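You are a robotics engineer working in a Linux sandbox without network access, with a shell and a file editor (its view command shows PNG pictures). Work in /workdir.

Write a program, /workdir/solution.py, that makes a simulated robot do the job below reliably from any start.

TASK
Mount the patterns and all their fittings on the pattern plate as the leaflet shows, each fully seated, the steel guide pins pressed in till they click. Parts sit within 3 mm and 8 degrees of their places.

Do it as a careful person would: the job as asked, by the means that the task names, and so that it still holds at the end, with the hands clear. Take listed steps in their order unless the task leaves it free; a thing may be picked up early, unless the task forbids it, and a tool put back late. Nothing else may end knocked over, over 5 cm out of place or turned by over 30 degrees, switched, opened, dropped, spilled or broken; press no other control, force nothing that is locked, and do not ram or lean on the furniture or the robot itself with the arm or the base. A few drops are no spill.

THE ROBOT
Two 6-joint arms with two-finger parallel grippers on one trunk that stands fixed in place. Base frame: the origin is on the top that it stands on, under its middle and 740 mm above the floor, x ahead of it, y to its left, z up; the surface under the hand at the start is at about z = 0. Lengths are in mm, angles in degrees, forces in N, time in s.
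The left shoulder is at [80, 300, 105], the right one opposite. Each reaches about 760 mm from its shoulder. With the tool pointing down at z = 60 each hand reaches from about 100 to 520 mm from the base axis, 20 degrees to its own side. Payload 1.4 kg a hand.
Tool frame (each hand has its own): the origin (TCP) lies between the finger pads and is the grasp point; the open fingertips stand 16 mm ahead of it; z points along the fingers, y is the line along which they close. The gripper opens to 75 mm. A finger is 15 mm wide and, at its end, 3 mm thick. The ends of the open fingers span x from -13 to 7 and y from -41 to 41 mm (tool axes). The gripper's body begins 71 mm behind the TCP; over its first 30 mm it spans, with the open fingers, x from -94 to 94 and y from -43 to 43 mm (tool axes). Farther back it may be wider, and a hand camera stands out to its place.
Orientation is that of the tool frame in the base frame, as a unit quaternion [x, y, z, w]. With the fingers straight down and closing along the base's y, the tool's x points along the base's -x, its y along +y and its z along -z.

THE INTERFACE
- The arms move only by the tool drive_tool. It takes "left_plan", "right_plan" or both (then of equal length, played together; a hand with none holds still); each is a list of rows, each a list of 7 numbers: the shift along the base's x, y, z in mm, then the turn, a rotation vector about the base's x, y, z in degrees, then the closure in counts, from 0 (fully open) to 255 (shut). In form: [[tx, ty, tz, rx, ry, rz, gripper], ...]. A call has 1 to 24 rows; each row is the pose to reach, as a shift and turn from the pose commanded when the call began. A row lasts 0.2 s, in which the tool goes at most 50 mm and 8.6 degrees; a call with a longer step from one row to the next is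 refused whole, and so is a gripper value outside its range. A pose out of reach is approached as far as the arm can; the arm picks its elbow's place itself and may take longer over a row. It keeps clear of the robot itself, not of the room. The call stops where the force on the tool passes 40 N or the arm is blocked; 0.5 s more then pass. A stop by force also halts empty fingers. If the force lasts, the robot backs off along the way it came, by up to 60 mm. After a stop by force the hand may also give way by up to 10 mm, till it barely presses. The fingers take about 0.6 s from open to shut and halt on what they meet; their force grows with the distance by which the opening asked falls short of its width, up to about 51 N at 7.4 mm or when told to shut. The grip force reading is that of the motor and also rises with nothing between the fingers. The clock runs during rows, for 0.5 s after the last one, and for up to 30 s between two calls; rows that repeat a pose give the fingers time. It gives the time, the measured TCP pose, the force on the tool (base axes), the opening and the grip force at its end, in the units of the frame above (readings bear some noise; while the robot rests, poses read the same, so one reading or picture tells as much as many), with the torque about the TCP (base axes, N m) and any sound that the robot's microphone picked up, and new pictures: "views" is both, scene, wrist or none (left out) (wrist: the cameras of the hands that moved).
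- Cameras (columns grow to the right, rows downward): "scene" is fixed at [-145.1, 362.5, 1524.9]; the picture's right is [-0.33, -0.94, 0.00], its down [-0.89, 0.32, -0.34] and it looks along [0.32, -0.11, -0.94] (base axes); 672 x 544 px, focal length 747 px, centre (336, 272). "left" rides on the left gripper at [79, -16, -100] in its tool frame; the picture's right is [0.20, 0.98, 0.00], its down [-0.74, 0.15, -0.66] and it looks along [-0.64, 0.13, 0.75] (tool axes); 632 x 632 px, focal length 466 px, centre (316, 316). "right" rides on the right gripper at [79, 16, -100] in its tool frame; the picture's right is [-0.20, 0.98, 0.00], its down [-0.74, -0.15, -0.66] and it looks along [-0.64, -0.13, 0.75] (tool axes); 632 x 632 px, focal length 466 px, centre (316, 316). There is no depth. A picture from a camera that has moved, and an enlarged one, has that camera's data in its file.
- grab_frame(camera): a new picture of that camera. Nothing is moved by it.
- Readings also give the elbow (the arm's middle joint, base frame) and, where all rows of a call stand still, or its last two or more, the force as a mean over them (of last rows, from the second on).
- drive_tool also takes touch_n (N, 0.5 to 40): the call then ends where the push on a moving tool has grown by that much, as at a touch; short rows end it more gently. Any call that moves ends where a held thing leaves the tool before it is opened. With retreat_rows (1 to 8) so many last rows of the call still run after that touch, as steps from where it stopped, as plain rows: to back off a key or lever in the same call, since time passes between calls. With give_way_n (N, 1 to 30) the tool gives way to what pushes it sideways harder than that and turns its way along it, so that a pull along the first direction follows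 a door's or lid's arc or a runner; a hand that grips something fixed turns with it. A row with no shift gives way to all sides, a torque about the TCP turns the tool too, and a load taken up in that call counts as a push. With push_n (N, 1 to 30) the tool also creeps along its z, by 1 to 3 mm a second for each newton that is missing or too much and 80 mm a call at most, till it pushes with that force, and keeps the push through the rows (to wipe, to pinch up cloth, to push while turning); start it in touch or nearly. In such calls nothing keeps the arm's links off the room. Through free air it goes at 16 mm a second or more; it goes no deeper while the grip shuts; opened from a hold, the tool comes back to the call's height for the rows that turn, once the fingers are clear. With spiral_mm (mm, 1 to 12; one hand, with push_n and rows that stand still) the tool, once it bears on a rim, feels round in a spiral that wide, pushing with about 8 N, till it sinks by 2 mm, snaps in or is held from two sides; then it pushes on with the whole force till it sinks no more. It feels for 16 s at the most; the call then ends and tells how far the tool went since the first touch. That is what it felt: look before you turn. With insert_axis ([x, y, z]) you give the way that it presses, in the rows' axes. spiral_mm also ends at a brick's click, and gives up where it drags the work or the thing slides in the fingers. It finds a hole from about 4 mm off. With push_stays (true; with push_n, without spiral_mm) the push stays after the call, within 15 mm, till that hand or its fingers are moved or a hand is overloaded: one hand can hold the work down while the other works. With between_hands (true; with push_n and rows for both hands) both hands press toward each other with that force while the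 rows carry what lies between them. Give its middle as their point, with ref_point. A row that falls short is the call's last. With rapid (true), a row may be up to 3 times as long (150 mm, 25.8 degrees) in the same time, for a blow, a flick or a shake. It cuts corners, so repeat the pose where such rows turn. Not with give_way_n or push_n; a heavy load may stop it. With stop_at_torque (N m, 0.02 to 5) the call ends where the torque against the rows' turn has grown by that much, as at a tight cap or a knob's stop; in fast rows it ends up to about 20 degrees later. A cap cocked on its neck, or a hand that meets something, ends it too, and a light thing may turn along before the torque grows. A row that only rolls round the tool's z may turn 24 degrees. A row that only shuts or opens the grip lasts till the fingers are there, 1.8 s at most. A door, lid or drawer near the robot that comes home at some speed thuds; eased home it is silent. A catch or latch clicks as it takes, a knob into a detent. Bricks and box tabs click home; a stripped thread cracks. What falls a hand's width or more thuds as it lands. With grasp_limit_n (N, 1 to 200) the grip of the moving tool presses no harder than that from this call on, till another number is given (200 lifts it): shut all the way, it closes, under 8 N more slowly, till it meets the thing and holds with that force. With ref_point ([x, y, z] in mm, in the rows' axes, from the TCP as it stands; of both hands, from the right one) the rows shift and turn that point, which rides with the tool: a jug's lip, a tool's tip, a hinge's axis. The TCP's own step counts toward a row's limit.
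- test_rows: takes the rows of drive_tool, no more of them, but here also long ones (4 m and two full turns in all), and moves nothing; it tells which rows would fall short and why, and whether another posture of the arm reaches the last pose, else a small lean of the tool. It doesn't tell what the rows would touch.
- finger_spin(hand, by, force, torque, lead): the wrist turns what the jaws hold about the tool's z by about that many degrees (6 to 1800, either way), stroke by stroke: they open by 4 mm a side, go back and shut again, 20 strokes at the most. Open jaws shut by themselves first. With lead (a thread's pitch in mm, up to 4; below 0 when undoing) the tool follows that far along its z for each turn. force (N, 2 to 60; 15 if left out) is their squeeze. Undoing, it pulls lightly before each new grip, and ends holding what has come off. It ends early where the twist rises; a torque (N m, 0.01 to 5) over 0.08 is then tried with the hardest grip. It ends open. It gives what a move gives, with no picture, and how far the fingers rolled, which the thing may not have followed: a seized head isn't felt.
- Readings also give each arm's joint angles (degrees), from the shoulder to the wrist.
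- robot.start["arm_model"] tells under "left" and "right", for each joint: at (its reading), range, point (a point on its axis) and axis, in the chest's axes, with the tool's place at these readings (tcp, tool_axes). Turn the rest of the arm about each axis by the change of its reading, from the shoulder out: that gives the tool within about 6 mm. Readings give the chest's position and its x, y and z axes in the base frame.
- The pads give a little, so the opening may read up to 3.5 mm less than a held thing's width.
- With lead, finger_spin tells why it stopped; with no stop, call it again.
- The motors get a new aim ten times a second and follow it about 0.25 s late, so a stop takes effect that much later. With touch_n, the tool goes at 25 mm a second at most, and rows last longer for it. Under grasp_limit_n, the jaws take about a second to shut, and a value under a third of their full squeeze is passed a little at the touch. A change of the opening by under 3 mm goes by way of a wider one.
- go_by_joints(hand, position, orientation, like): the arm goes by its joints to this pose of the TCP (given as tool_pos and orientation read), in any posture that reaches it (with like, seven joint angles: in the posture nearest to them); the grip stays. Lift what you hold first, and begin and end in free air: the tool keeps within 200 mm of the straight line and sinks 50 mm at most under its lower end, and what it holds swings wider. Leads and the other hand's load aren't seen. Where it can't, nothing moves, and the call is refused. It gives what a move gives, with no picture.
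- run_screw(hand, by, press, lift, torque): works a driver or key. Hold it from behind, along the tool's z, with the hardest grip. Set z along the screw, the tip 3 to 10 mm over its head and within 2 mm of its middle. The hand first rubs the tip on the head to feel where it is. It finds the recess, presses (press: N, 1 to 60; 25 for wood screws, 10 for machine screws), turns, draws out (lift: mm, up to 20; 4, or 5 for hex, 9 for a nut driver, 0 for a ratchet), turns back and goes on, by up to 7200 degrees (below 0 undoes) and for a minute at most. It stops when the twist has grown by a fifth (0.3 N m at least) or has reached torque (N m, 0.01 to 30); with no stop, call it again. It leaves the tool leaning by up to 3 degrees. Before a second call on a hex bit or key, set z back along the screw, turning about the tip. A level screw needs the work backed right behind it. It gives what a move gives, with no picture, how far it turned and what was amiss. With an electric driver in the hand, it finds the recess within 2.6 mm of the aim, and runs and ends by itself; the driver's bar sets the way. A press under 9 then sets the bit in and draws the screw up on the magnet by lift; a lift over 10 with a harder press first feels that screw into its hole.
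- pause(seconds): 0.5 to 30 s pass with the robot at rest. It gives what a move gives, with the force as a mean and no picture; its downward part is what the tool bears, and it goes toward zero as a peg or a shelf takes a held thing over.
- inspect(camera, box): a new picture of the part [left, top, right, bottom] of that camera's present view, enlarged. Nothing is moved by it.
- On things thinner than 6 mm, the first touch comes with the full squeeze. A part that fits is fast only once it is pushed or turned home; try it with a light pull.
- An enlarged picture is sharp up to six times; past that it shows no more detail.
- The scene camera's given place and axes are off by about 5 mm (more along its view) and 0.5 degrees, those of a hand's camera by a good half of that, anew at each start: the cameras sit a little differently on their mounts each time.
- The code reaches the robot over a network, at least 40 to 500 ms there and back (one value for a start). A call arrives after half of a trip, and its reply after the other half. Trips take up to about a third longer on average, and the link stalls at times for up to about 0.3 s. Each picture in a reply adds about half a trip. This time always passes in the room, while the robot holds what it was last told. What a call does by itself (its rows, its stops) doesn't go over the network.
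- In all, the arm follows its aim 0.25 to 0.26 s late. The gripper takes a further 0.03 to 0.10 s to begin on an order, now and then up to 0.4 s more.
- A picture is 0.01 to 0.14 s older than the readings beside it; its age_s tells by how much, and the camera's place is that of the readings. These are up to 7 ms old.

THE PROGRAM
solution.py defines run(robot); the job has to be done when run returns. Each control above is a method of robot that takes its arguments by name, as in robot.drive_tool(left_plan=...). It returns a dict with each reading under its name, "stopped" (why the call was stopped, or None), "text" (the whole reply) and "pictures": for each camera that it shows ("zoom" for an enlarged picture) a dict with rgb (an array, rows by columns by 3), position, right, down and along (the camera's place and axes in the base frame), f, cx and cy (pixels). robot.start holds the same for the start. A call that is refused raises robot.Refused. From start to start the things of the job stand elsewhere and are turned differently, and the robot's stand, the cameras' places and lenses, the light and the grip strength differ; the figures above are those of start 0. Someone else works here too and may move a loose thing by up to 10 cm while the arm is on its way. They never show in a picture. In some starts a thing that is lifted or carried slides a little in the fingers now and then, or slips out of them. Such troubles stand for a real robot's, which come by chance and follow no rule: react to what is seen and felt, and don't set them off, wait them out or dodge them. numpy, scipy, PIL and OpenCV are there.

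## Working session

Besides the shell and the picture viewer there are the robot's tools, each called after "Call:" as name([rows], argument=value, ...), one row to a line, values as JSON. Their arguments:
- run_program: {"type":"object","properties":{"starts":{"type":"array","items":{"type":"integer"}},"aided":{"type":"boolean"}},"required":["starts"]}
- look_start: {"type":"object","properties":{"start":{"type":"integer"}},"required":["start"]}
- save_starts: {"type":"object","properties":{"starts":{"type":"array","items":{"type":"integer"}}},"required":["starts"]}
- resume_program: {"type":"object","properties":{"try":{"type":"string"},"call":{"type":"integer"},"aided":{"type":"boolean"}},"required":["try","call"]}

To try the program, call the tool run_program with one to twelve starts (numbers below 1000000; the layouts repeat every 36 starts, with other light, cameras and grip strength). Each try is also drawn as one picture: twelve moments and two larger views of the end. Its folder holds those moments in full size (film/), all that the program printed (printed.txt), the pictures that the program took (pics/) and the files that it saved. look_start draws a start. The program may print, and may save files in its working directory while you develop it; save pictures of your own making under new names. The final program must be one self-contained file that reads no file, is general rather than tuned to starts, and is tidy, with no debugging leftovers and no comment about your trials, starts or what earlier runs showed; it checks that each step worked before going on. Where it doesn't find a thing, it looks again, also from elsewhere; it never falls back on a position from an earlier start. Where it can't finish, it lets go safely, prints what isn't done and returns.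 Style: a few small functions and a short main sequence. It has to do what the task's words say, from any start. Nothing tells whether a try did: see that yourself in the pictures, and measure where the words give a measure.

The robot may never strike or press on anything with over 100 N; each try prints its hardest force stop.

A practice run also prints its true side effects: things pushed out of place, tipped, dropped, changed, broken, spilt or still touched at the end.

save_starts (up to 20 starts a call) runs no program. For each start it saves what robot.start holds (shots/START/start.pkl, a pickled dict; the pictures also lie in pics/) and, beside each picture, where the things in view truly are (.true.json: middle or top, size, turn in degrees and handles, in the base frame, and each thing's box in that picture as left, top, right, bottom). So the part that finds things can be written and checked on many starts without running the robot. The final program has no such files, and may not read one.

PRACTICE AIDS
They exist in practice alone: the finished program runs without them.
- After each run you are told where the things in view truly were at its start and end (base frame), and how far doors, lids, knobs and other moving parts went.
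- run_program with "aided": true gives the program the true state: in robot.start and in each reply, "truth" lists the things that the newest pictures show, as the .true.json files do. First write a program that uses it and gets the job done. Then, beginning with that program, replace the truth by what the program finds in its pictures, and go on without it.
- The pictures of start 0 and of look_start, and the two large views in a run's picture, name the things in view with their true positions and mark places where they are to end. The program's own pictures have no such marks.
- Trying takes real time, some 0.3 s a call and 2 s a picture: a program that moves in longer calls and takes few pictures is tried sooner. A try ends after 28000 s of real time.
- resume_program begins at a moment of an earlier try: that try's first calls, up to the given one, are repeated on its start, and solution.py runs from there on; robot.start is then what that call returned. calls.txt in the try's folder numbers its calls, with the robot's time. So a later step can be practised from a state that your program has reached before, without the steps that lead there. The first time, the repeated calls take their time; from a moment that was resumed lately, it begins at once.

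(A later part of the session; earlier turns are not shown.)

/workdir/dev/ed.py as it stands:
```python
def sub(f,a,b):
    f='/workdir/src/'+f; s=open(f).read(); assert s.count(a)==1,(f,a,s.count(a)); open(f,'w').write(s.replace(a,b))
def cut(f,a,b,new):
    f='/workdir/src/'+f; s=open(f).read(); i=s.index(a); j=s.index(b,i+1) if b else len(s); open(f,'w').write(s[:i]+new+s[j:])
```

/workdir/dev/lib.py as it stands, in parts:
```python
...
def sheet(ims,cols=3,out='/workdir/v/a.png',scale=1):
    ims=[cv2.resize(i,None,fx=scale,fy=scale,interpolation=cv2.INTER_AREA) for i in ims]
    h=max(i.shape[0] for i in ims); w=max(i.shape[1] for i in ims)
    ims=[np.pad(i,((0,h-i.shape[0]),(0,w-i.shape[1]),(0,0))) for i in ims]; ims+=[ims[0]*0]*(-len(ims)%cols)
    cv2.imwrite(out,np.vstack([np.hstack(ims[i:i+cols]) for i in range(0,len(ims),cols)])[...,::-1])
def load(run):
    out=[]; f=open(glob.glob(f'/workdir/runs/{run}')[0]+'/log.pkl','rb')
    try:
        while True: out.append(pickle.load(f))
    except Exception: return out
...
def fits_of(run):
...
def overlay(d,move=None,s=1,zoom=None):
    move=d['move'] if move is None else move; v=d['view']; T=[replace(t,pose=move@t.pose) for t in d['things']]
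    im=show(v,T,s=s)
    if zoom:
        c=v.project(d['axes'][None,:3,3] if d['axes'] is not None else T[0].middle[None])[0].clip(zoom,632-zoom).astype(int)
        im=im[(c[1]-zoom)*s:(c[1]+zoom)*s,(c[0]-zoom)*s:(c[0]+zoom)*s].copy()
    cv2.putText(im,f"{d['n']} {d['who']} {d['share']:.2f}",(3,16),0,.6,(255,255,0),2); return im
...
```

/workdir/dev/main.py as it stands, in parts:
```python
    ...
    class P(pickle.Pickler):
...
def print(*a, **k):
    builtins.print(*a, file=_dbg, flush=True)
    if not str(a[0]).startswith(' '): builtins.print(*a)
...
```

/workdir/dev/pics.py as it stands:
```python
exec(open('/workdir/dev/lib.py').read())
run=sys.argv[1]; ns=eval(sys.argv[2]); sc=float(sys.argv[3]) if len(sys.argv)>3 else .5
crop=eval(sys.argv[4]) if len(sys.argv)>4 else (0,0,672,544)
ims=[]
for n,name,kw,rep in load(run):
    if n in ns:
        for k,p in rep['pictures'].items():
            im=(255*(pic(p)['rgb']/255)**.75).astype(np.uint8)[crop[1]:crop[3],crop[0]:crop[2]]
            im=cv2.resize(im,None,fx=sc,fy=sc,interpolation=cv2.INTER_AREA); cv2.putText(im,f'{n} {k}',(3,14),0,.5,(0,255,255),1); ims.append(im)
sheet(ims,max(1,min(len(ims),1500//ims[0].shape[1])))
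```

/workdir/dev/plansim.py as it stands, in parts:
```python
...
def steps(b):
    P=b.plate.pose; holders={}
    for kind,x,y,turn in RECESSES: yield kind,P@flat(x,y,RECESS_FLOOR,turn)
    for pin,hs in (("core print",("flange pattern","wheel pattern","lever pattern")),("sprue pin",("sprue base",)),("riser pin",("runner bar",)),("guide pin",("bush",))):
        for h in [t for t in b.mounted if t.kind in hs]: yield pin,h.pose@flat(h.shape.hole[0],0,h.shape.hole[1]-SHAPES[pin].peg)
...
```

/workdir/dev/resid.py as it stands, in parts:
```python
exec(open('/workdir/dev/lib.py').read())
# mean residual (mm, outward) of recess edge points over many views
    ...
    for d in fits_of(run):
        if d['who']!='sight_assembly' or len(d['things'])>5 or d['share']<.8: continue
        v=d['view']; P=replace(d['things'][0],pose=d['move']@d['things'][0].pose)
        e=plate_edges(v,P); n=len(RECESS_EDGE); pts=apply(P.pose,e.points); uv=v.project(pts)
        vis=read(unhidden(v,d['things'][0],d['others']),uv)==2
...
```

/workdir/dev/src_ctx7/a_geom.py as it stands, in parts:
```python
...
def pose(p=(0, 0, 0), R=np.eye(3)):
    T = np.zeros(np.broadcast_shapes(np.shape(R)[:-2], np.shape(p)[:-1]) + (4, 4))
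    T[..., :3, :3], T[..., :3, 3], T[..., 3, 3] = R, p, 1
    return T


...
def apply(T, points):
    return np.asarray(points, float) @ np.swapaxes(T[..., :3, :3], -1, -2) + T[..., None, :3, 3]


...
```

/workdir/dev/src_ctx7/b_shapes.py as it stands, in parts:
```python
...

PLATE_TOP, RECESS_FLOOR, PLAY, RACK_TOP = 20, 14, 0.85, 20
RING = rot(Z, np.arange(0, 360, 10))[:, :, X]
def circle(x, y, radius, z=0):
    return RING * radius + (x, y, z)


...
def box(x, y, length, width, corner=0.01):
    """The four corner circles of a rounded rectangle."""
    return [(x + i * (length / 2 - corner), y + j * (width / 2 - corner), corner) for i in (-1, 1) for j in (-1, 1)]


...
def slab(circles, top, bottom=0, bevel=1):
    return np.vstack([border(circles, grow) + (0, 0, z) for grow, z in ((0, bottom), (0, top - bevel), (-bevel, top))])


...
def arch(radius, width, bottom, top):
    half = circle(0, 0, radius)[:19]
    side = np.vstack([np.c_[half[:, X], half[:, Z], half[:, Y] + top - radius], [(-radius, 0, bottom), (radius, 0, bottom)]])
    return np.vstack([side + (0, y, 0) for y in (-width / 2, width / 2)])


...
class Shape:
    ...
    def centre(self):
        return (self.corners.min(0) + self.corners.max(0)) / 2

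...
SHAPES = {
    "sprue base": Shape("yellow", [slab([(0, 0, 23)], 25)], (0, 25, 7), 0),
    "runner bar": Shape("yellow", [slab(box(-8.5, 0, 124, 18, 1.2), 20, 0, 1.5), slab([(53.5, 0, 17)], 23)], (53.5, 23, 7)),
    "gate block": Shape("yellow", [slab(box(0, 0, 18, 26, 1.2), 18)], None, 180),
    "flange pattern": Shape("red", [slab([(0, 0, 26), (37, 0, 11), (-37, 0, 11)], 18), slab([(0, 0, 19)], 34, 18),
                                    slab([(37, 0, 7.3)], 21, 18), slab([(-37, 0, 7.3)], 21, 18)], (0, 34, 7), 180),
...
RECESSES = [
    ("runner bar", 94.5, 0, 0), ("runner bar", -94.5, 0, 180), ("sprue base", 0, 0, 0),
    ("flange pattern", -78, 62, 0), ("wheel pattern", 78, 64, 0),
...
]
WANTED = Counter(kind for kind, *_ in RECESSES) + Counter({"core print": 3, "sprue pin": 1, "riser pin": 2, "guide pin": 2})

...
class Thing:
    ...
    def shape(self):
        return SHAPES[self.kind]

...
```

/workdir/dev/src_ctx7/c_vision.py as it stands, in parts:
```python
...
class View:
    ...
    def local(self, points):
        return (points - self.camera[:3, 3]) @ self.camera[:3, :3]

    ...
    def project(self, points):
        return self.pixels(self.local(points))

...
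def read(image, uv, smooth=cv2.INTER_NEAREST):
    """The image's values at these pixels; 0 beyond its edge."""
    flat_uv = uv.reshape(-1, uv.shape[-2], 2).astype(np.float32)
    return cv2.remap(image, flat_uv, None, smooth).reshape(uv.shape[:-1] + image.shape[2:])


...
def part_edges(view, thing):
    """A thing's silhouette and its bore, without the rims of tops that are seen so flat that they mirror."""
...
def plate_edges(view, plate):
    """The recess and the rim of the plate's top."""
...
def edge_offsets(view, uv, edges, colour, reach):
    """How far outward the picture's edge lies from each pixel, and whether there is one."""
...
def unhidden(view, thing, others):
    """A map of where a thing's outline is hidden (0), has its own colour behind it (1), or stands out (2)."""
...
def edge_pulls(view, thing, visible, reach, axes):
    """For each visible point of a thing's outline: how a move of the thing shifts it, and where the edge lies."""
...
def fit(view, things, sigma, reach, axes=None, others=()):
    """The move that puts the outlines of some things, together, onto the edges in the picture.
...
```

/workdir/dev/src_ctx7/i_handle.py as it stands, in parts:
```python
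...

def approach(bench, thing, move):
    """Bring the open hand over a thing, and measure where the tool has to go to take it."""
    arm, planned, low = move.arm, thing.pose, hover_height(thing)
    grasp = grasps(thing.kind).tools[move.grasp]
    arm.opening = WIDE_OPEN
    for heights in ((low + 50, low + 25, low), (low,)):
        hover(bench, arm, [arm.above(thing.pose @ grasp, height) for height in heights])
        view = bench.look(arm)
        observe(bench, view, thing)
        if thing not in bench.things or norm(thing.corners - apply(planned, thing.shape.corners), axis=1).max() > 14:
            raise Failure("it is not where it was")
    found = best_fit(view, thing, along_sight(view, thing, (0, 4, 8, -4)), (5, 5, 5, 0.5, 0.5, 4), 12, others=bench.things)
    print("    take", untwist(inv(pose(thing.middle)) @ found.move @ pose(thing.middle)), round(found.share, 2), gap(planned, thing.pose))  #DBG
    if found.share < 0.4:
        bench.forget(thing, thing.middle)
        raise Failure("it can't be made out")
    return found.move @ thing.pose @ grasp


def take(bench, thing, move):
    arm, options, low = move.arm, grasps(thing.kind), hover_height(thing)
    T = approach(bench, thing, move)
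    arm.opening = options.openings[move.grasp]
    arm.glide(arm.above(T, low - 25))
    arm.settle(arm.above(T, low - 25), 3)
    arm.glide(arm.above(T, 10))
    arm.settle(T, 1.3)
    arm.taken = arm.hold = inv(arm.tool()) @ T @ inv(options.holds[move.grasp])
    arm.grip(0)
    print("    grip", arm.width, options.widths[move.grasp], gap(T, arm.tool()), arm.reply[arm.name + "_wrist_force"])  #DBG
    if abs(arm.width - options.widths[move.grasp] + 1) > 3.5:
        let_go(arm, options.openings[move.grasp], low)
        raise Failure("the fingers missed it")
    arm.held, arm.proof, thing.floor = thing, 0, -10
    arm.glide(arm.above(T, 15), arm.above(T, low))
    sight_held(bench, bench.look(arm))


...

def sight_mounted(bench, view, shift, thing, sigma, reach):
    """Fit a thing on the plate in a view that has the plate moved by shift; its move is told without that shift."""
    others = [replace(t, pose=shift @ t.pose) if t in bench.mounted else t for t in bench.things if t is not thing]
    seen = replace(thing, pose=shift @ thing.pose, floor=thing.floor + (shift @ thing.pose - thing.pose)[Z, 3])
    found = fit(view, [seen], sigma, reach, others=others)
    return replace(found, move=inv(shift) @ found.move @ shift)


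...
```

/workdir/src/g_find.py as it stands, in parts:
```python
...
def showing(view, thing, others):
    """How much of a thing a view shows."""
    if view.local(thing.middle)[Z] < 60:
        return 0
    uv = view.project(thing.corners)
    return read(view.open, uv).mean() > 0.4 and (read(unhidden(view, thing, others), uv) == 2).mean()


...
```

View /workdir/v/a.png

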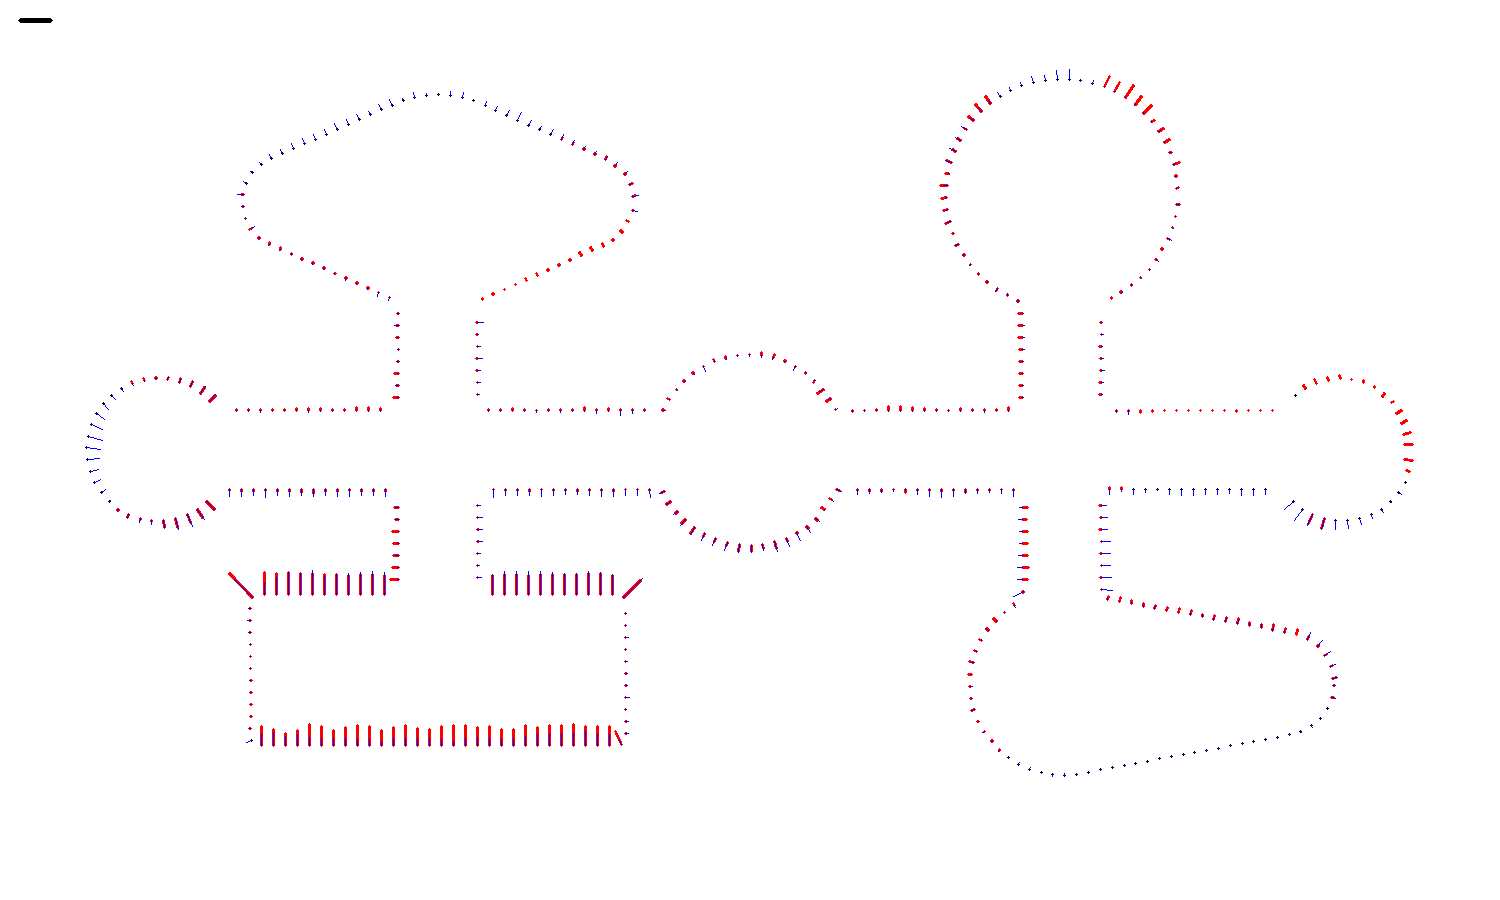

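```bash
cd /workdir && cat > /tmp/e.py <<'E'
exec(open('/workdir/dev/ed.py').read())
sub('b_shapes.py','20, 14, 0.85, 20','20, 14, 0.95, 20')
cut('b_shapes.py','    ("runner bar", 94.5','WANTED =','''    ("runner bar", 94.2, 0, 0), ("runner bar", -94.2, 0, 180), ("sprue base", 0, 0, 0),
    ("flange pattern", -78, 62.3, 0), ("wheel pattern", 78, 64.3, 0),
    ("bearing pattern", -78, -54.4, 0), ("lever pattern", 100.5, -58.4, 0),
    *[("gate block", x, y, 0) for x in (-78, 78) for y in (-22.7, 22.7)],
]
''')
E
python3 /tmp/e.py; python3 - <<'E'
s=open('/workdir/dev/resid.py').read()
s=s.replace("        e=plate_edges(v,P)","        P.pose=fit(v,[P],(2,2,2,1,1,1),4,P.pose,[replace(t,pose=d['move']@t.pose) for t in d['others'] if t.kind!='plate']).move@P.pose\n        e=plate_edges(v,P)")
open('/workdir/dev/resid.py','w').write(s)
E
python3 dev/resid.py; cp v/a.png v/b.png
cat > dev/resid2.py <<'E'
exec(open('/workdir/dev/lib.py').read())
# residuals of part outlines, drawn in plan and in side view
from collections import defaultdict
acc=defaultdict(list); moves=defaultdict(list)
for run in [p.split('/')[-2] for p in sorted(glob.glob('/workdir/runs/0[23]*/log.pkl')) if os.path.exists(p.replace('log','fits'))]:
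  try:
    for d in fits_of(run):
        if d['who'] not in ('approach','sight_held','sight_mounted') or d['share']<.8: continue
        v=d['view']; t=d['things'][0]; P=replace(t,pose=d['move']@t.pose)
        e=part_edges(v,P); pts=apply(P.pose,e.points); uv=v.project(pts)
        if not len(uv): continue
        vis=read(unhidden(v,t,d['others']),uv)==2
        off,found=edge_offsets(v,uv,e,t.shape.colour,4)
        mm=off*v.local(pts)[:,Z]/v.focal
        for i in np.flatnonzero(vis&found): acc[t.kind].append((*e.points[i],mm[i]))
  except Exception as x: print(run,x)
ims=[]
for kind,a in acc.items():
    a=np.array(a); im=np.full((260,500,3),255,np.uint8); sh=SHAPES[kind]
    if sh.symmetry==0: a[:,0],a[:,1]=np.hypot(a[:,0],a[:,1]),a[:,2]-sh.centre[2]; print(kind,len(a),[(int(z),np.median(a[a[:,2]//8*8==z,3]).round(2).item()) for z in sorted(set(a[:,2]//8*8))]); continue
    for lo,hi,dy in((-1,10,60),(10,99,190)):
        b=a[(a[:,2]>lo)&(a[:,2]<=hi)]; key=np.round(b[:,:2]/4)
        for k in np.unique(key,axis=0):
            s=(key==k).all(1)
            if s.sum()>4:
                m=np.median(b[s,3]); c=(int(250+2.6*b[s,0].mean()),int(dy-2.6*b[s,1].mean()))
                cv2.circle(im,c,int(1+abs(m)*12),(255,0,0) if m>0 else (0,0,255),-1 if abs(m)>.15 else 1)
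    cv2.putText(im,kind,(2,12),0,.5,(0,0,0),1); cv2.circle(im,(480,20),13,(0,0,0),1); ims.append(im)
sheet(ims,3)
E
python3 dev/resid2.py; python3 -c "
import cv2,numpy as np
a=cv2.imread('/workdir/v/a.png');b=cv2.imread('/workdir/v/b.png')[50:800];cv2.imwrite('/workdir/v/a.png',np.vstack([b,a]))"
```

```text
wheel pattern 587 [(0, 0.01), (8, 0.41), (16, 0.33), (24, -0.3)]
core print 1749 [(0, -0.04), (8, 0.01), (16, -0.04), (24, 0.0)]
sprue pin 2072 [(0, -0.08), (8, 0.02), (16, 0.02), (24, 0.0), (32, -0.01), (40, -0.02), (48, 0.0), (56, 0.0), (64, -0.02), (72, -0.01), (80, 0.01)]
sprue base 1538 [(0, -0.0), (8, 0.0), (16, -0.11), (24, -0.0)]
riser pin 2139 [(0, -0.03), (8, -0.0), (16, -0.03), (24, -0.01), (32, 0.01), (40, 0.01), (48, 0.0), (56, 0.05)]
guide pin 4491 [(0, -0.02), (8, -0.0), (16, 0.01), (24, -0.0), (32, 0.01), (40, 0.03), (48, -0.0), (56, -0.0), (64, 0.0)]
bush 1872 [(0, -0.01), (8, 0.05)]
```

View /workdir/v/a.png

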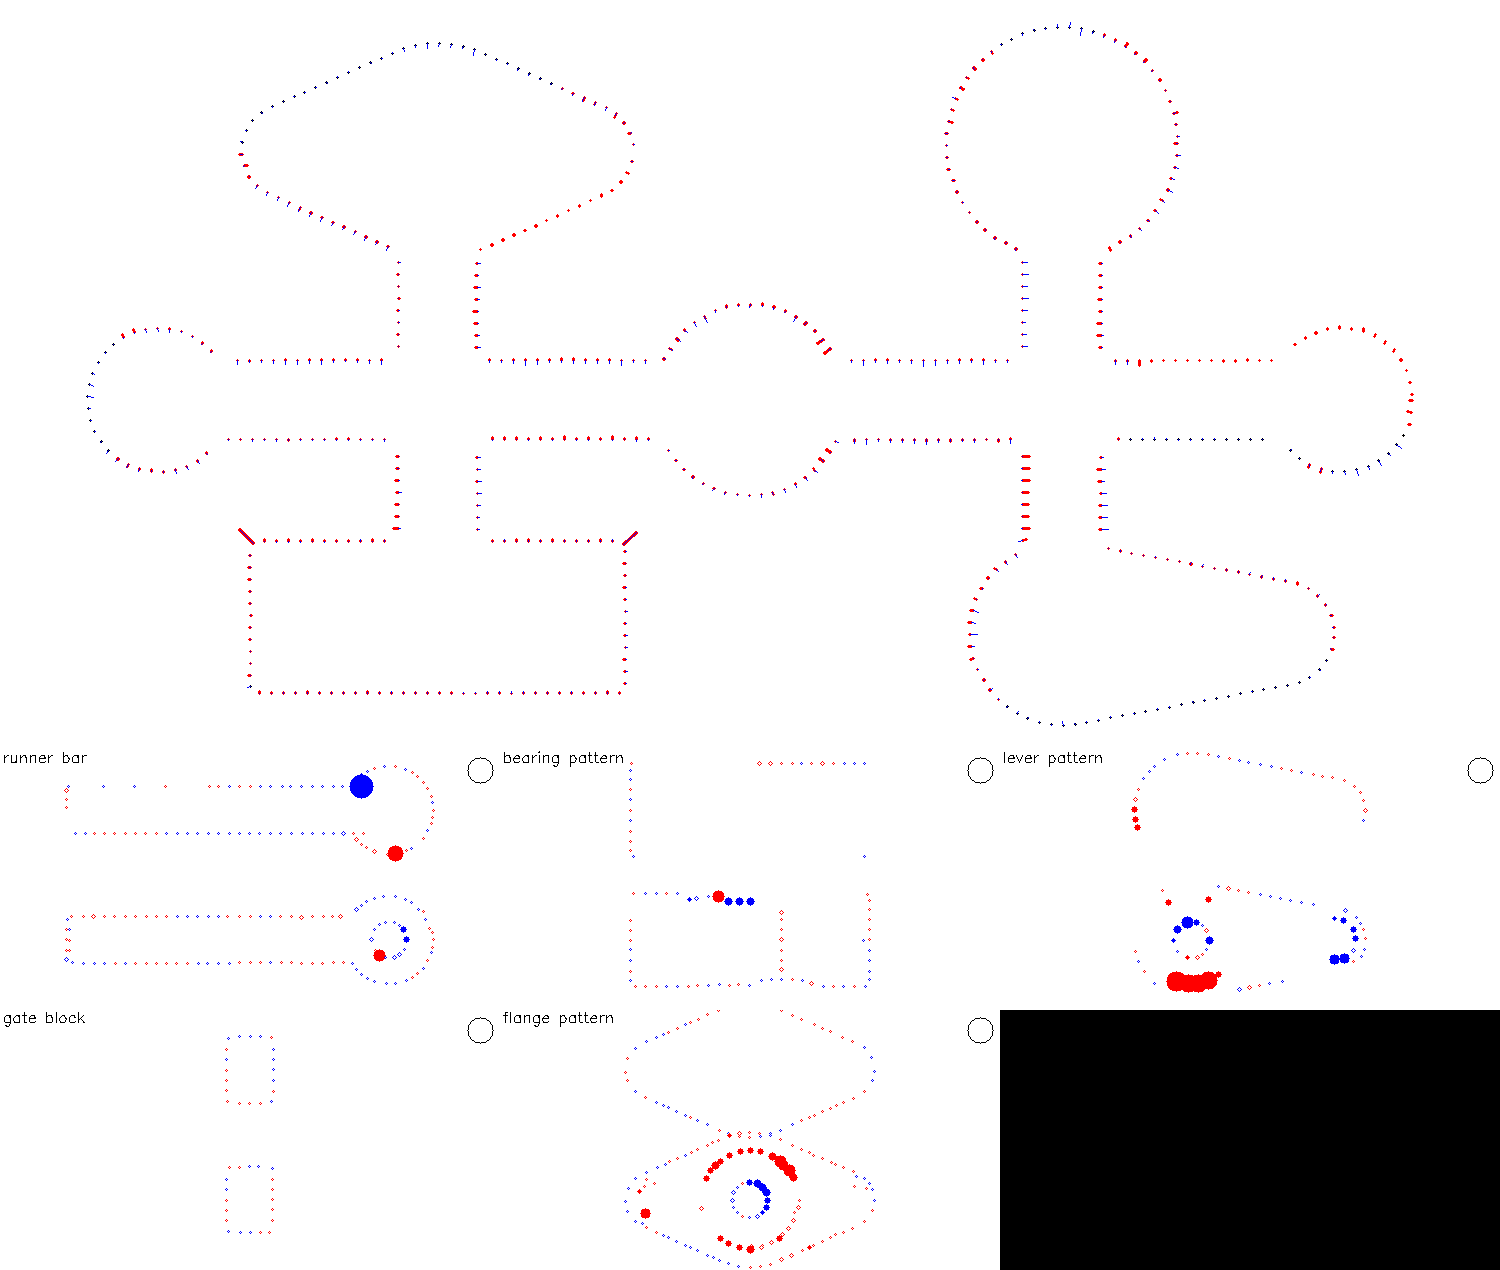

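```bash
cd /workdir && python3 - <<'E'
import glob,re,numpy as np
from collections import defaultdict
np.set_printoptions(precision=1,suppress=True,linewidth=200)
T=defaultdict(list);H=defaultdict(list);P=defaultdict(list);C=defaultdict(list)
num=lambda s:[float(x) for x in re.findall(r'-?\d+\.?\d*',s)]
for f in glob.glob('runs/03[2-9]*/dbg.txt'):
    k=None
    for l in open(f):
        m=re.match(r'  ([a-z]+ [a-z]+) \[',l)
        if m: k=m.group(1); lying='up 1.0' not in l; h=None;p=None
        if k is None or lying: continue
        if l.startswith('    take'): T[k].append(num(l)[:6])
        if l.startswith('    held'): h=num(l)[:6]
        if l.startswith('   peck'): p=num(l)[10:19]
        if l.startswith('   check') and p is not None:
            H[k].append(h); P[k].append(p); C[k].append(num(l)[1:7]); p=None
for k in T:
    print(k,len(T[k]),'\n  take',np.mean(T[k],0),np.std(T[k],0),'\n  held',np.median(H[k],0),np.std(H[k],0),'\n  proud',np.sort(np.array(P[k])[:,2]),'\n  check z',np.median(C[k],0)[2].round(1),np.std(C[k],0))
E
python3 - <<'E'
exec(open('/workdir/dev/lib.py').read())
ims=[]
for run in ['032_start7','028_start0','026_start0','025_start0']:
    try:
        for d in fits_of(run):
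            if d['things'][0].kind=='wheel pattern' and d['who'] in('approach','sight_mounted'): d['axes']=None; ims.append(overlay(d,s=3,zoom=80))
    except Exception as e: print(e)
print(len(ims)); sheet(ims[:6],3)
E
```

```text
flange pattern 10 
  take [-0.1 -0.   0.1  0.3  0.1 -0. ] [0.1 0.1 1.1 0.3 0.3 0.2] 
  held [ 0.1  0.6 -0.3 -0.1 -0.3  0. ] [0.8 0.8 0.6 0.4 0.6 0.1] 
  proud [-1.8 -1.2 -1.1 -0.8 -0.   0.   0.4  0.9  2.5  3.1] 
  check z 0.2 [0.3 0.5 1.5 0.9 1.2 0.3]
core print 14 
  take [ 0.   0.1  1.5 -0.   0.   0. ] [0.6 0.2 1.5 0.1 0.1 0.2] 
  held [-0.6  0.3 -0.6  0.1 -0.9 -0.1] [0.4 0.6 0.4 0.5 1.1 0.4] 
  proud [-2.  -2.  -1.7 -1.2 -1.  -0.9 -0.8 -0.6 -0.6 -0.4 -0.4 -0.3  0.5  2.7] 
  check z -0.7 [1.4 0.8 0.6 0.3 0.2 0. ]
runner bar 30 
  take [ 0.6  0.1  1.9  0.1 -0.1 -0.1] [1.3 1.2 1.8 0.3 0.3 0.5] 
  held [-0.2  0.4  0.4  0.1 -0.1  0.1] [1.  0.6 2.1 0.8 1.4 0.5] 
  proud [-2.3 -1.2 -0.6 -0.1  0.   0.3  0.4  0.4  0.4  0.5  0.8  1.   1.2  1.3  1.3  2.6  2.7  2.9] 
  check z 0.0 [0.8 0.8 0.7 0.7 0.6 0.4]
sprue base 8 
  take [-0.1  0.   2.6 -0.1 -0.3  0.3] [0.2 0.1 1.  0.2 0.2 0.6] 
  held [ 0.  -0.3  0.2  0.1 -0.3 -0.3] [1.2 0.7 0.7 0.2 0.2 0.2] 
  proud [-0.5  0.3  0.3  0.6  0.7  1.3  2. ] 
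  check z 0.1 [0.4 0.4 0.2 0.5 0.3 0. ]
wheel pattern 5 
  take [ 0.2  0.1 -1.3 -0.3  0.5  0.4] [0.2 0.2 1.  0.2 0.2 0.7] 
  held [ 0.3  0.3 -1.3  0.   1.8  0. ] [0.6 0.4 1.5 0.2 0.7 0.1] 
  proud [-1.1 -1.   0.1  0.8  3.2] 
  check z -3.6 [1.1 0.6 0.7 0.7 1.1 0.2]
bearing pattern 6 
  take [0.1 0.  1.4 0.1 0.  0.1] [0.2 0.1 1.  0.2 0.2 0.1] 
  held [ 0.3  0.5 -0.7  0.3 -0.1  0. ] [0.8 0.8 0.8 0.4 0.3 0.1] 
  proud [-0.6 -0.5 -0.2  0.8  2.5] 
  check z 0.9 [0.5 0.8 1.  0.4 0.3 0.1]
lever pattern 4 
  take [-0.1  0.   3.3  0.4 -0.2 -0.3] [0.1 0.1 1.1 0.1 0.  0.3] 
  held [ 0.4  0.3 -0.9 -0.1 -0.6 -0.2] [0.8 0.9 1.2 1.2 0.6 0.8] 
  proud [-0.6  0.2  0.3  0.5] 
  check z -0.2 [0.4 0.3 0.3 0.1 0.5 0.1]
gate block 26 
  take [ 0.   0.1 -0.6 -0.   0.  -0. ] [0.2 0.5 1.5 0.1 0.1 0.3] 
  held [-0.8  0.3 -0.2  0.   1.   0.1] [0.7 0.6 0.7 0.2 0.9 0.1] 
  proud [-2.4 -2.2 -2.2 -1.7 -1.5 -1.1 -1.1 -1.  -0.5 -0.3 -0.2 -0.2 -0.   0.9  0.9  1.4  1.4  1.7] 
  check z -0.7 [0.6 0.6 0.3 0.3 0.1 0.4]
sprue pin 3 
  take [-0.2  0.1  0.8 -0.2  0.1 -0. ] [0.2 0.1 1.3 0.1 0.1 0.2] 
  held [-0.1  0.4 -0.4  0.2 -0.9 -0.1] [0.7 0.3 0.8 0.2 0.4 0.4] 
  proud [-1.7 -0.1 -0.1] 
  check z -0.2 [0.2 0.4 0.3 0.  0.2 0. ]
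riser pin 8 
  take [ 0.   0.1  0.8 -0.1  0.1  0.1] [0.1 0.2 1.1 0.1 0.2 0.5] 
  held [-0.4  0.4 -0.9 -0.2 -0.1  0. ] [0.4 0.4 0.2 0.3 0.6 0.1] 
  proud [-1.  -0.2 -0.2 -0.1 -0.   0.   0.4  0.4] 
  check z -0.6 [0.4 0.4 0.4 0.2 0.1 0.1]
guide pin 9 
  take [-0.4  0.2  0.6 -0.2  0.  -0.1] [1.2 1.3 2.4 0.1 0.1 0.6] 
  held [-0.4  0.4 -0.2  0.  -1.   0. ] [0.8 0.5 1.1 0.1 0.9 0.1] 
  proud [3.3 3.8 4.7 5.4 5.4 6.7 7.2] 
  check z -0.5 [0.5 0.5 0.7 0.4 0.4 0. ]
4
```

View /workdir/v/a.png

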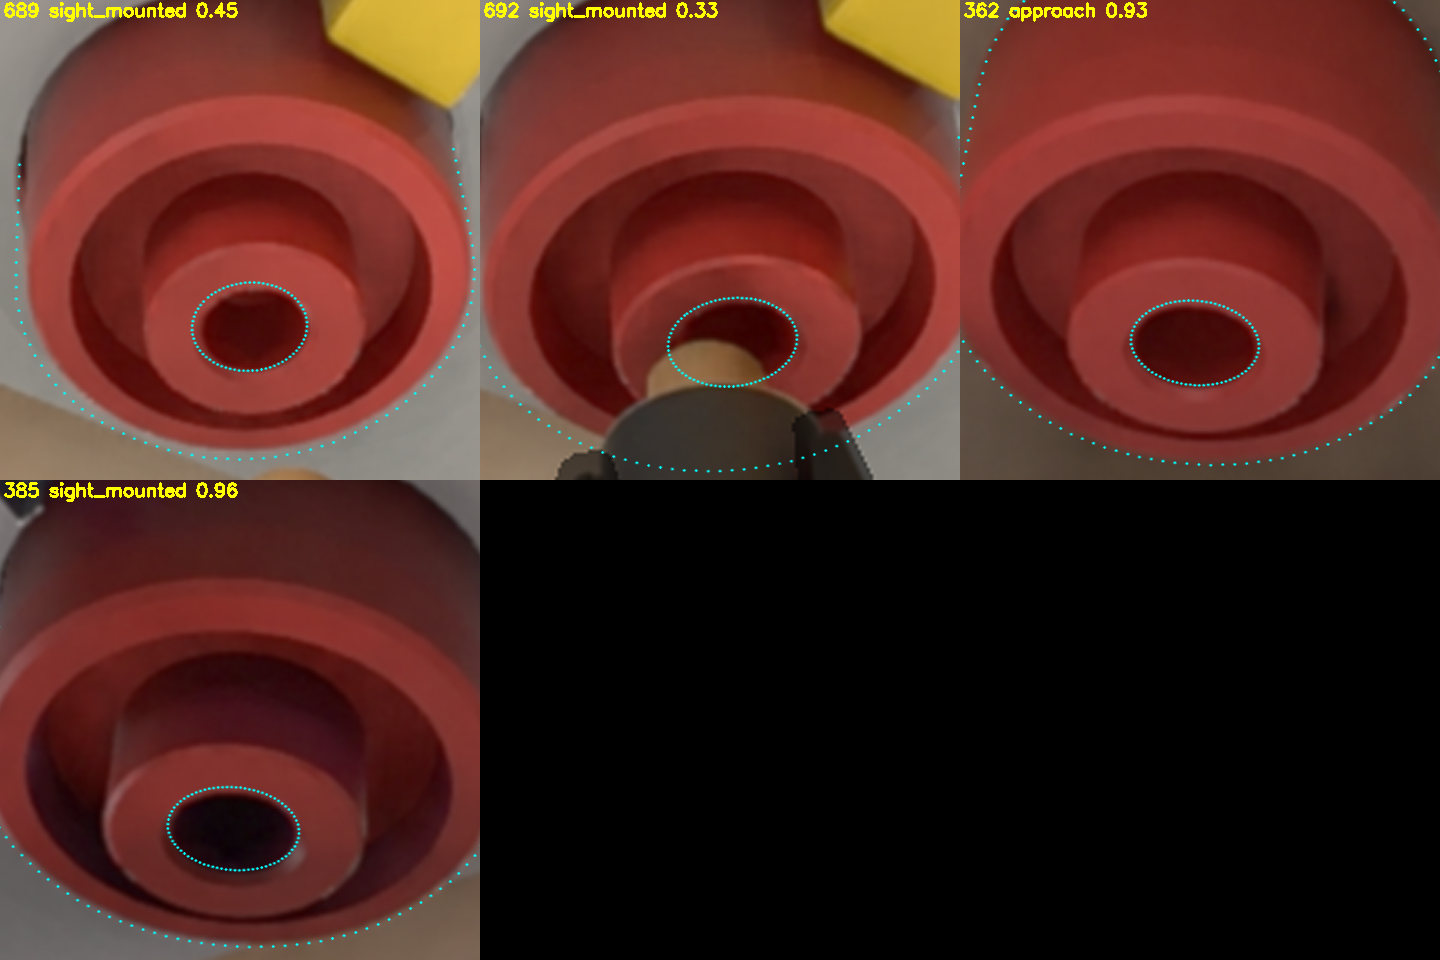

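```bash
cd /workdir && cat > dev/shapefit.py <<'E'
exec(open('/workdir/dev/lib.py').read())
from collections import defaultdict
D=defaultdict(list)
for run in ['032_start7','031_start0','028_start0','026_start0','038_start12','038_start22','038_start10','038_start6','038_start3']:
    try:
        for d in fits_of(run):
            if d['who']!='sight_assembly' or d['share']<.7: continue
            v=d['view']; T=[replace(t,pose=d['move']@t.pose) for t in d['things']]
            oth=T+[t for t in d['others'] if t not in d['things']]
            f=fit(v,T[:1],(2,2,2,1,1,1),4,T[0].pose,oth)
            if f.count<100: continue
            for t in T: t.pose=f.move@t.pose
            for t in T[3:]:
                if showing(v,t,oth)>.5 and norm(v.local(t.middle))<260 and len(D[t.kind])<40: D[t.kind].append((v,t,oth))
    except Exception as e: print(run,repr(e))
def cost(kind,shape):
    SHAPES[kind]=shape; r=[]
    for v,t,oth in D[kind]:
        f=fit(v,[t],(1,1,.2,.1,.1,1),5,others=oth); u=replace(t,pose=f.move@t.pose)
        rows=edge_pulls(v,u,unhidden(v,t,oth),5,pose(t.middle))
        r.append(np.minimum(abs(rows[:,6]),2)[rows[:,7]>0])
    r=np.concatenate(r); return r.mean()
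def tune(kind,make,x0,steps):
    x=np.array(x0,float); best=cost(kind,make(*x)); print(kind,len(D[kind]),x,round(best,3))
    for scale in (2,1,.5):
        for i in range(len(x)):
            for s in (1,-1):
                while True:
                    y=x.copy(); y[i]+=s*scale*steps[i]; c=cost(kind,make(*y))
                    if c<best-.002: x,best=y,c
                    else: break
    print('   ->',x,round(best,3),flush=True); SHAPES[kind]=make(*x)
tune('wheel pattern',lambda h,b,r,hr:Shape('red',[slab([(0,0,28)],h,0,b),slab([(0,0,r)],31,h-1)],(0,31,hr),0),(25,1.5,13,6.7),(1,.5,.5,.3))
tune('flange pattern',lambda h,r,b,r2,h2,hr:Shape("red", [slab([(0, 0, 26), (37, 0, 11), (-37, 0, 11)], h), slab([(0, 0, r)], 34, h,b),slab([(37, 0, r2)], h2, h), slab([(-37, 0, r2)], h2, h)], (0, 34, hr), 180),(18,19,1,7.3,21,7),(.5,.4,.5,.4,.5,.3))
tune('lever pattern',lambda h,r,b,r2,h2,hr:Shape("red", [slab([(-22.5, 0, 22), (32.5, 0, 12)], h), slab([(-22.5, 0, r)], 31, h,b),slab([(32.5, 0, r2)], h2, h)], (-22.5, 31, hr)),(18,17,1,8.4,24.5,7),(.5,.4,.5,.4,.5,.3))
tune('runner bar',lambda h,b,w,r,b2,hr:Shape("yellow", [slab(box(-8.5, 0, 124, w, 1.2), h, 0, b), slab([(53.5, 0, r)], 23,0,b2)], (53.5, 23, hr)),(20,1.5,18,17,1,7),(.5,.4,.3,.3,.4,.3))
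tune('sprue base',lambda r,b,hr:Shape("yellow", [slab([(0, 0, r)], 25,0,b)], (0, 25, hr), 0),(23,1,7),(.3,.4,.3))
tune('gate block',lambda b,c:Shape("yellow", [slab(box(0, 0, 18, 26, c), 18,0,b)], None, 180),(1,1.2),(.3,.3))
tune('bearing pattern',lambda h,r,w,x,r2,h2:Shape("red", [slab(box(0, 0, 92, 36, 1.2), h), arch(r, w, h, 50),slab([(x, 0, r2)], h2, h), slab([(-x, 0, r2)], h2, h)], None, 180),(16,24,29.6,36.6,7,20),(.5,.4,.4,.4,.4,.5))
E
time timeout 560 python3 dev/shapefit.py
```

```text
Traceback (most recent call last):
  File "/workdir/dev/shapefit.py", line 33, in <module>
    tune('wheel pattern',lambda h,b,r,hr:Shape('red',[slab([(0,0,28)],h,0,b),slab([(0,0,r)],31,h-1)],(0,31,hr),0),(25,1.5,13,6.7),(1,.5,.5,.3))
    ~~~~^^^^^^^^^^^^^^^^^^^^^^^^^^^^^^^^^^^^^^^^^^^^^^^^^^^^^^^^^^^^^^^^^^^^^^^^^^^^^^^^^^^^^^^^^^^^^^^^^^^^^^^^^^^^^^^^^^^^^^^^^^^^^^^^^^^^^^^
  File "/workdir/dev/shapefit.py", line 24, in tune
    x=np.array(x0,float); best=cost(kind,make(*x)); print(kind,len(D[kind]),x,round(best,3))
                               ~~~~^^^^^^^^^^^^^^^
  File "/workdir/dev/shapefit.py", line 22, in cost
    r=np.concatenate(r); return r.mean()
ValueError: need at least one array to concatenate

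real	0m12.164s
user	0m11.881s
sys	0m0.464s
```

```bash
cd /workdir && sed -i 's/showing(v,t,oth)>.5 and norm(v.local(t.middle))<260/showing(v,t,oth)>.25 and norm(v.local(t.middle))<330/; s/if f.count<100/if f.count<40/; s/^def tune(kind,make,x0,steps):/def tune(kind,make,x0,steps):\n    if not D[kind]: return print(kind,"none")/' dev/shapefit.py && time timeout 560 python3 dev/shapefit.py
```

```text
wheel pattern none
flange pattern 13 [18.  19.   1.   7.3 21.   7. ] 0.403
   -> [18.75 19.    1.    7.3  21.    7.6 ] 0.298
lever pattern none
runner bar 5 [20.   1.5 18.  17.   1.   7. ] 0.322
   -> [18.   1.5 18.  15.5  1.   7. ] 0.211
sprue base 4 [23.  1.  7.] 0.353
   -> [23.   0.8  7. ] 0.35
gate block none
bearing pattern none
real	0m24.883s
user	0m24.628s
sys	0m0.436s
```

```bash
cd /workdir && python3 - <<'E'
s=open('/workdir/dev/shapefit.py').read()
s=s.replace("f=fit(v,T[:1],","f=fit(v,[t for t in T if t.shape.colour!='red'],").replace(",'038_start3']","]")
open('/workdir/dev/shapefit.py','w').write(s)
E
time timeout 560 python3 dev/shapefit.py
```

```text
wheel pattern 28 [25.   1.5 13.   6.7] 0.388
   -> [25.    1.5  13.    6.55] 0.378
flange pattern 40 [18.  19.   1.   7.3 21.   7. ] 0.613
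   -> [17.5 19.   1.   7.3 21.   7.6] 0.423
lever pattern 12 [18.  17.   1.   8.4 24.5  7. ] 0.65
   -> [18.  16.2  0.   8.2 24.5  7.6] 0.406
runner bar 40 [20.   1.5 18.  17.   1.   7. ] 0.577
   -> [21.    1.5  18.   16.85 -0.    6.55] 0.321
sprue base 40 [23.  1.  7.] 0.816
   -> [22.7  -0.    6.55] 0.303
gate block 40 [1.  1.2] 0.298
   -> [1.45 1.2 ] 0.281
bearing pattern 39 [16.  24.  29.6 36.6  7.  20. ] 0.514
   -> [16.  24.4 28.4 36.6  7.  20. ] 0.379
real	2m29.312s
user	2m33.013s
sys	0m0.636s
```

```bash
cd /workdir && python3 - <<'E'
s=open('/workdir/dev/shapefit.py').read()
s=s.replace("    SHAPES[kind]=shape; r=[]","    if shape.hole: shape.hole=(shape.hole[0],shape.hole[1],.01)\n    SHAPES[kind]=shape; r=[]").replace("for i in range(len(x)):","for i in range(len(x)-(kind[0] not in 'gb')):")
open('/workdir/dev/shapefit.py','w').write(s)
E
(timeout 560 python3 dev/shapefit.py > /tmp/shapefit.txt 2>&1 &) ; python3 - <<'E'
exec(open('/workdir/dev/lib.py').read())
for run,names in (('038_start8',None),('038_start20',None),('038_start12',None)):
    L=load(run); print(run,[ (n,name[0]) for n,name,kw,r in L if name=='grab_frame'][:70])
E
python3 dev/pics.py 038_start8 "[0,5,6,7]" 0.7; cat runs/038_start8/dbg.txt
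```

```text
038_start8 [(5, 'g'), (7, 'g'), (9, 'g'), (11, 'g'), (13, 'g'), (15, 'g'), (17, 'g'), (20, 'g'), (22, 'g'), (24, 'g'), (26, 'g'), (28, 'g'), (31, 'g'), (33, 'g'), (35, 'g'), (37, 'g'), (39, 'g'), (41, 'g'), (43, 'g'), (45, 'g'), (47, 'g'), (49, 'g'), (51, 'g'), (54, 'g'), (56, 'g'), (58, 'g'), (60, 'g'), (62, 'g'), (65, 'g'), (67, 'g'), (69, 'g'), (71, 'g'), (73, 'g'), (75, 'g'), (77, 'g'), (79, 'g'), (81, 'g'), (83, 'g'), (85, 'g'), (87, 'g'), (89, 'g'), (91, 'g'), (94, 'g'), (96, 'g'), (99, 'g'), (103, 'g'), (105, 'g'), (107, 'g'), (109, 'g'), (111, 'g'), (113, 'g'), (115, 'g'), (117, 'g'), (119, 'g'), (122, 'g'), (124, 'g'), (126, 'g')]
038_start20 [(5, 'g'), (8, 'g'), (10, 'g'), (12, 'g'), (15, 'g'), (17, 'g'), (19, 'g'), (21, 'g'), (23, 'g'), (25, 'g'), (28, 'g'), (30, 'g'), (32, 'g'), (34, 'g'), (36, 'g'), (38, 'g'), (40, 'g'), (42, 'g'), (44, 'g'), (46, 'g'), (49, 'g'), (51, 'g'), (53, 'g'), (57, 'g'), (60, 'g'), (62, 'g'), (64, 'g'), (66, 'g'), (68, 'g'), (70, 'g'), (72, 'g'), (74, 'g'), (76, 'g'), (78, 'g'), (80, 'g'), (82, 'g'), (84, 'g'), (86, 'g'), (88, 'g'), (90, 'g'), (92, 'g'), (94, 'g'), (97, 'g'), (99, 'g'), (101, 'g'), (105, 'g'), (107, 'g'), (109, 'g'), (111, 'g'), (113, 'g'), (116, 'g'), (118, 'g'), (120, 'g'), (122, 'g'), (124, 'g'), (126, 'g'), (128, 'g'), (132, 'g'), (134, 'g'), (136, 'g'), (138, 'g'), (140, 'g'), (142, 'g'), (144, 'g'), (146, 'g'), (148, 'g'), (150, 'g'), (153, 'g'), (156, 'g'), (188, 'g')]
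038_start12 [(5, 'g'), (7, 'g'), (9, 'g'), (11, 'g'), (13, 'g'), (15, 'g'), (17, 'g'), (20, 'g'), (22, 'g'), (24, 'g'), (26, 'g'), (28, 'g'), (30, 'g'), (32, 'g'), (34, 'g'), (36, 'g'), (38, 'g'), (40, 'g'), (42, 'g'), (45, 'g'), (47, 'g'), (49, 'g'), (51, 'g'), (55, 'g'), (57, 'g'), (59, 'g'), (61, 'g'), (63, 'g'), (65, 'g'), (68, 'g'), (70, 'g'), (72, 'g'), (74, 'g'), (76, 'g'), (78, 'g'), (80, 'g'), (82, 'g'), (84, 'g'), (87, 'g'), (89, 'g'), (91, 'g'), (93, 'g'), (95, 'g'), (97, 'g'), (99, 'g'), (126, 'g'), (128, 'g'), (136, 'g'), (138, 'g'), (151, 'g'), (153, 'g'), (161, 'g'), (163, 'g'), (166, 'g'), (176, 'g'), (186, 'g'), (188, 'g'), (197, 'g'), (199, 'g'), (202, 'g'), (212, 'g'), (218, 'g'), (222, 'g'), (225, 'g'), (227, 'g'), (232, 'g'), (234, 'g'), (236, 'g'), (240, 'g'), (242, 'g')]
```

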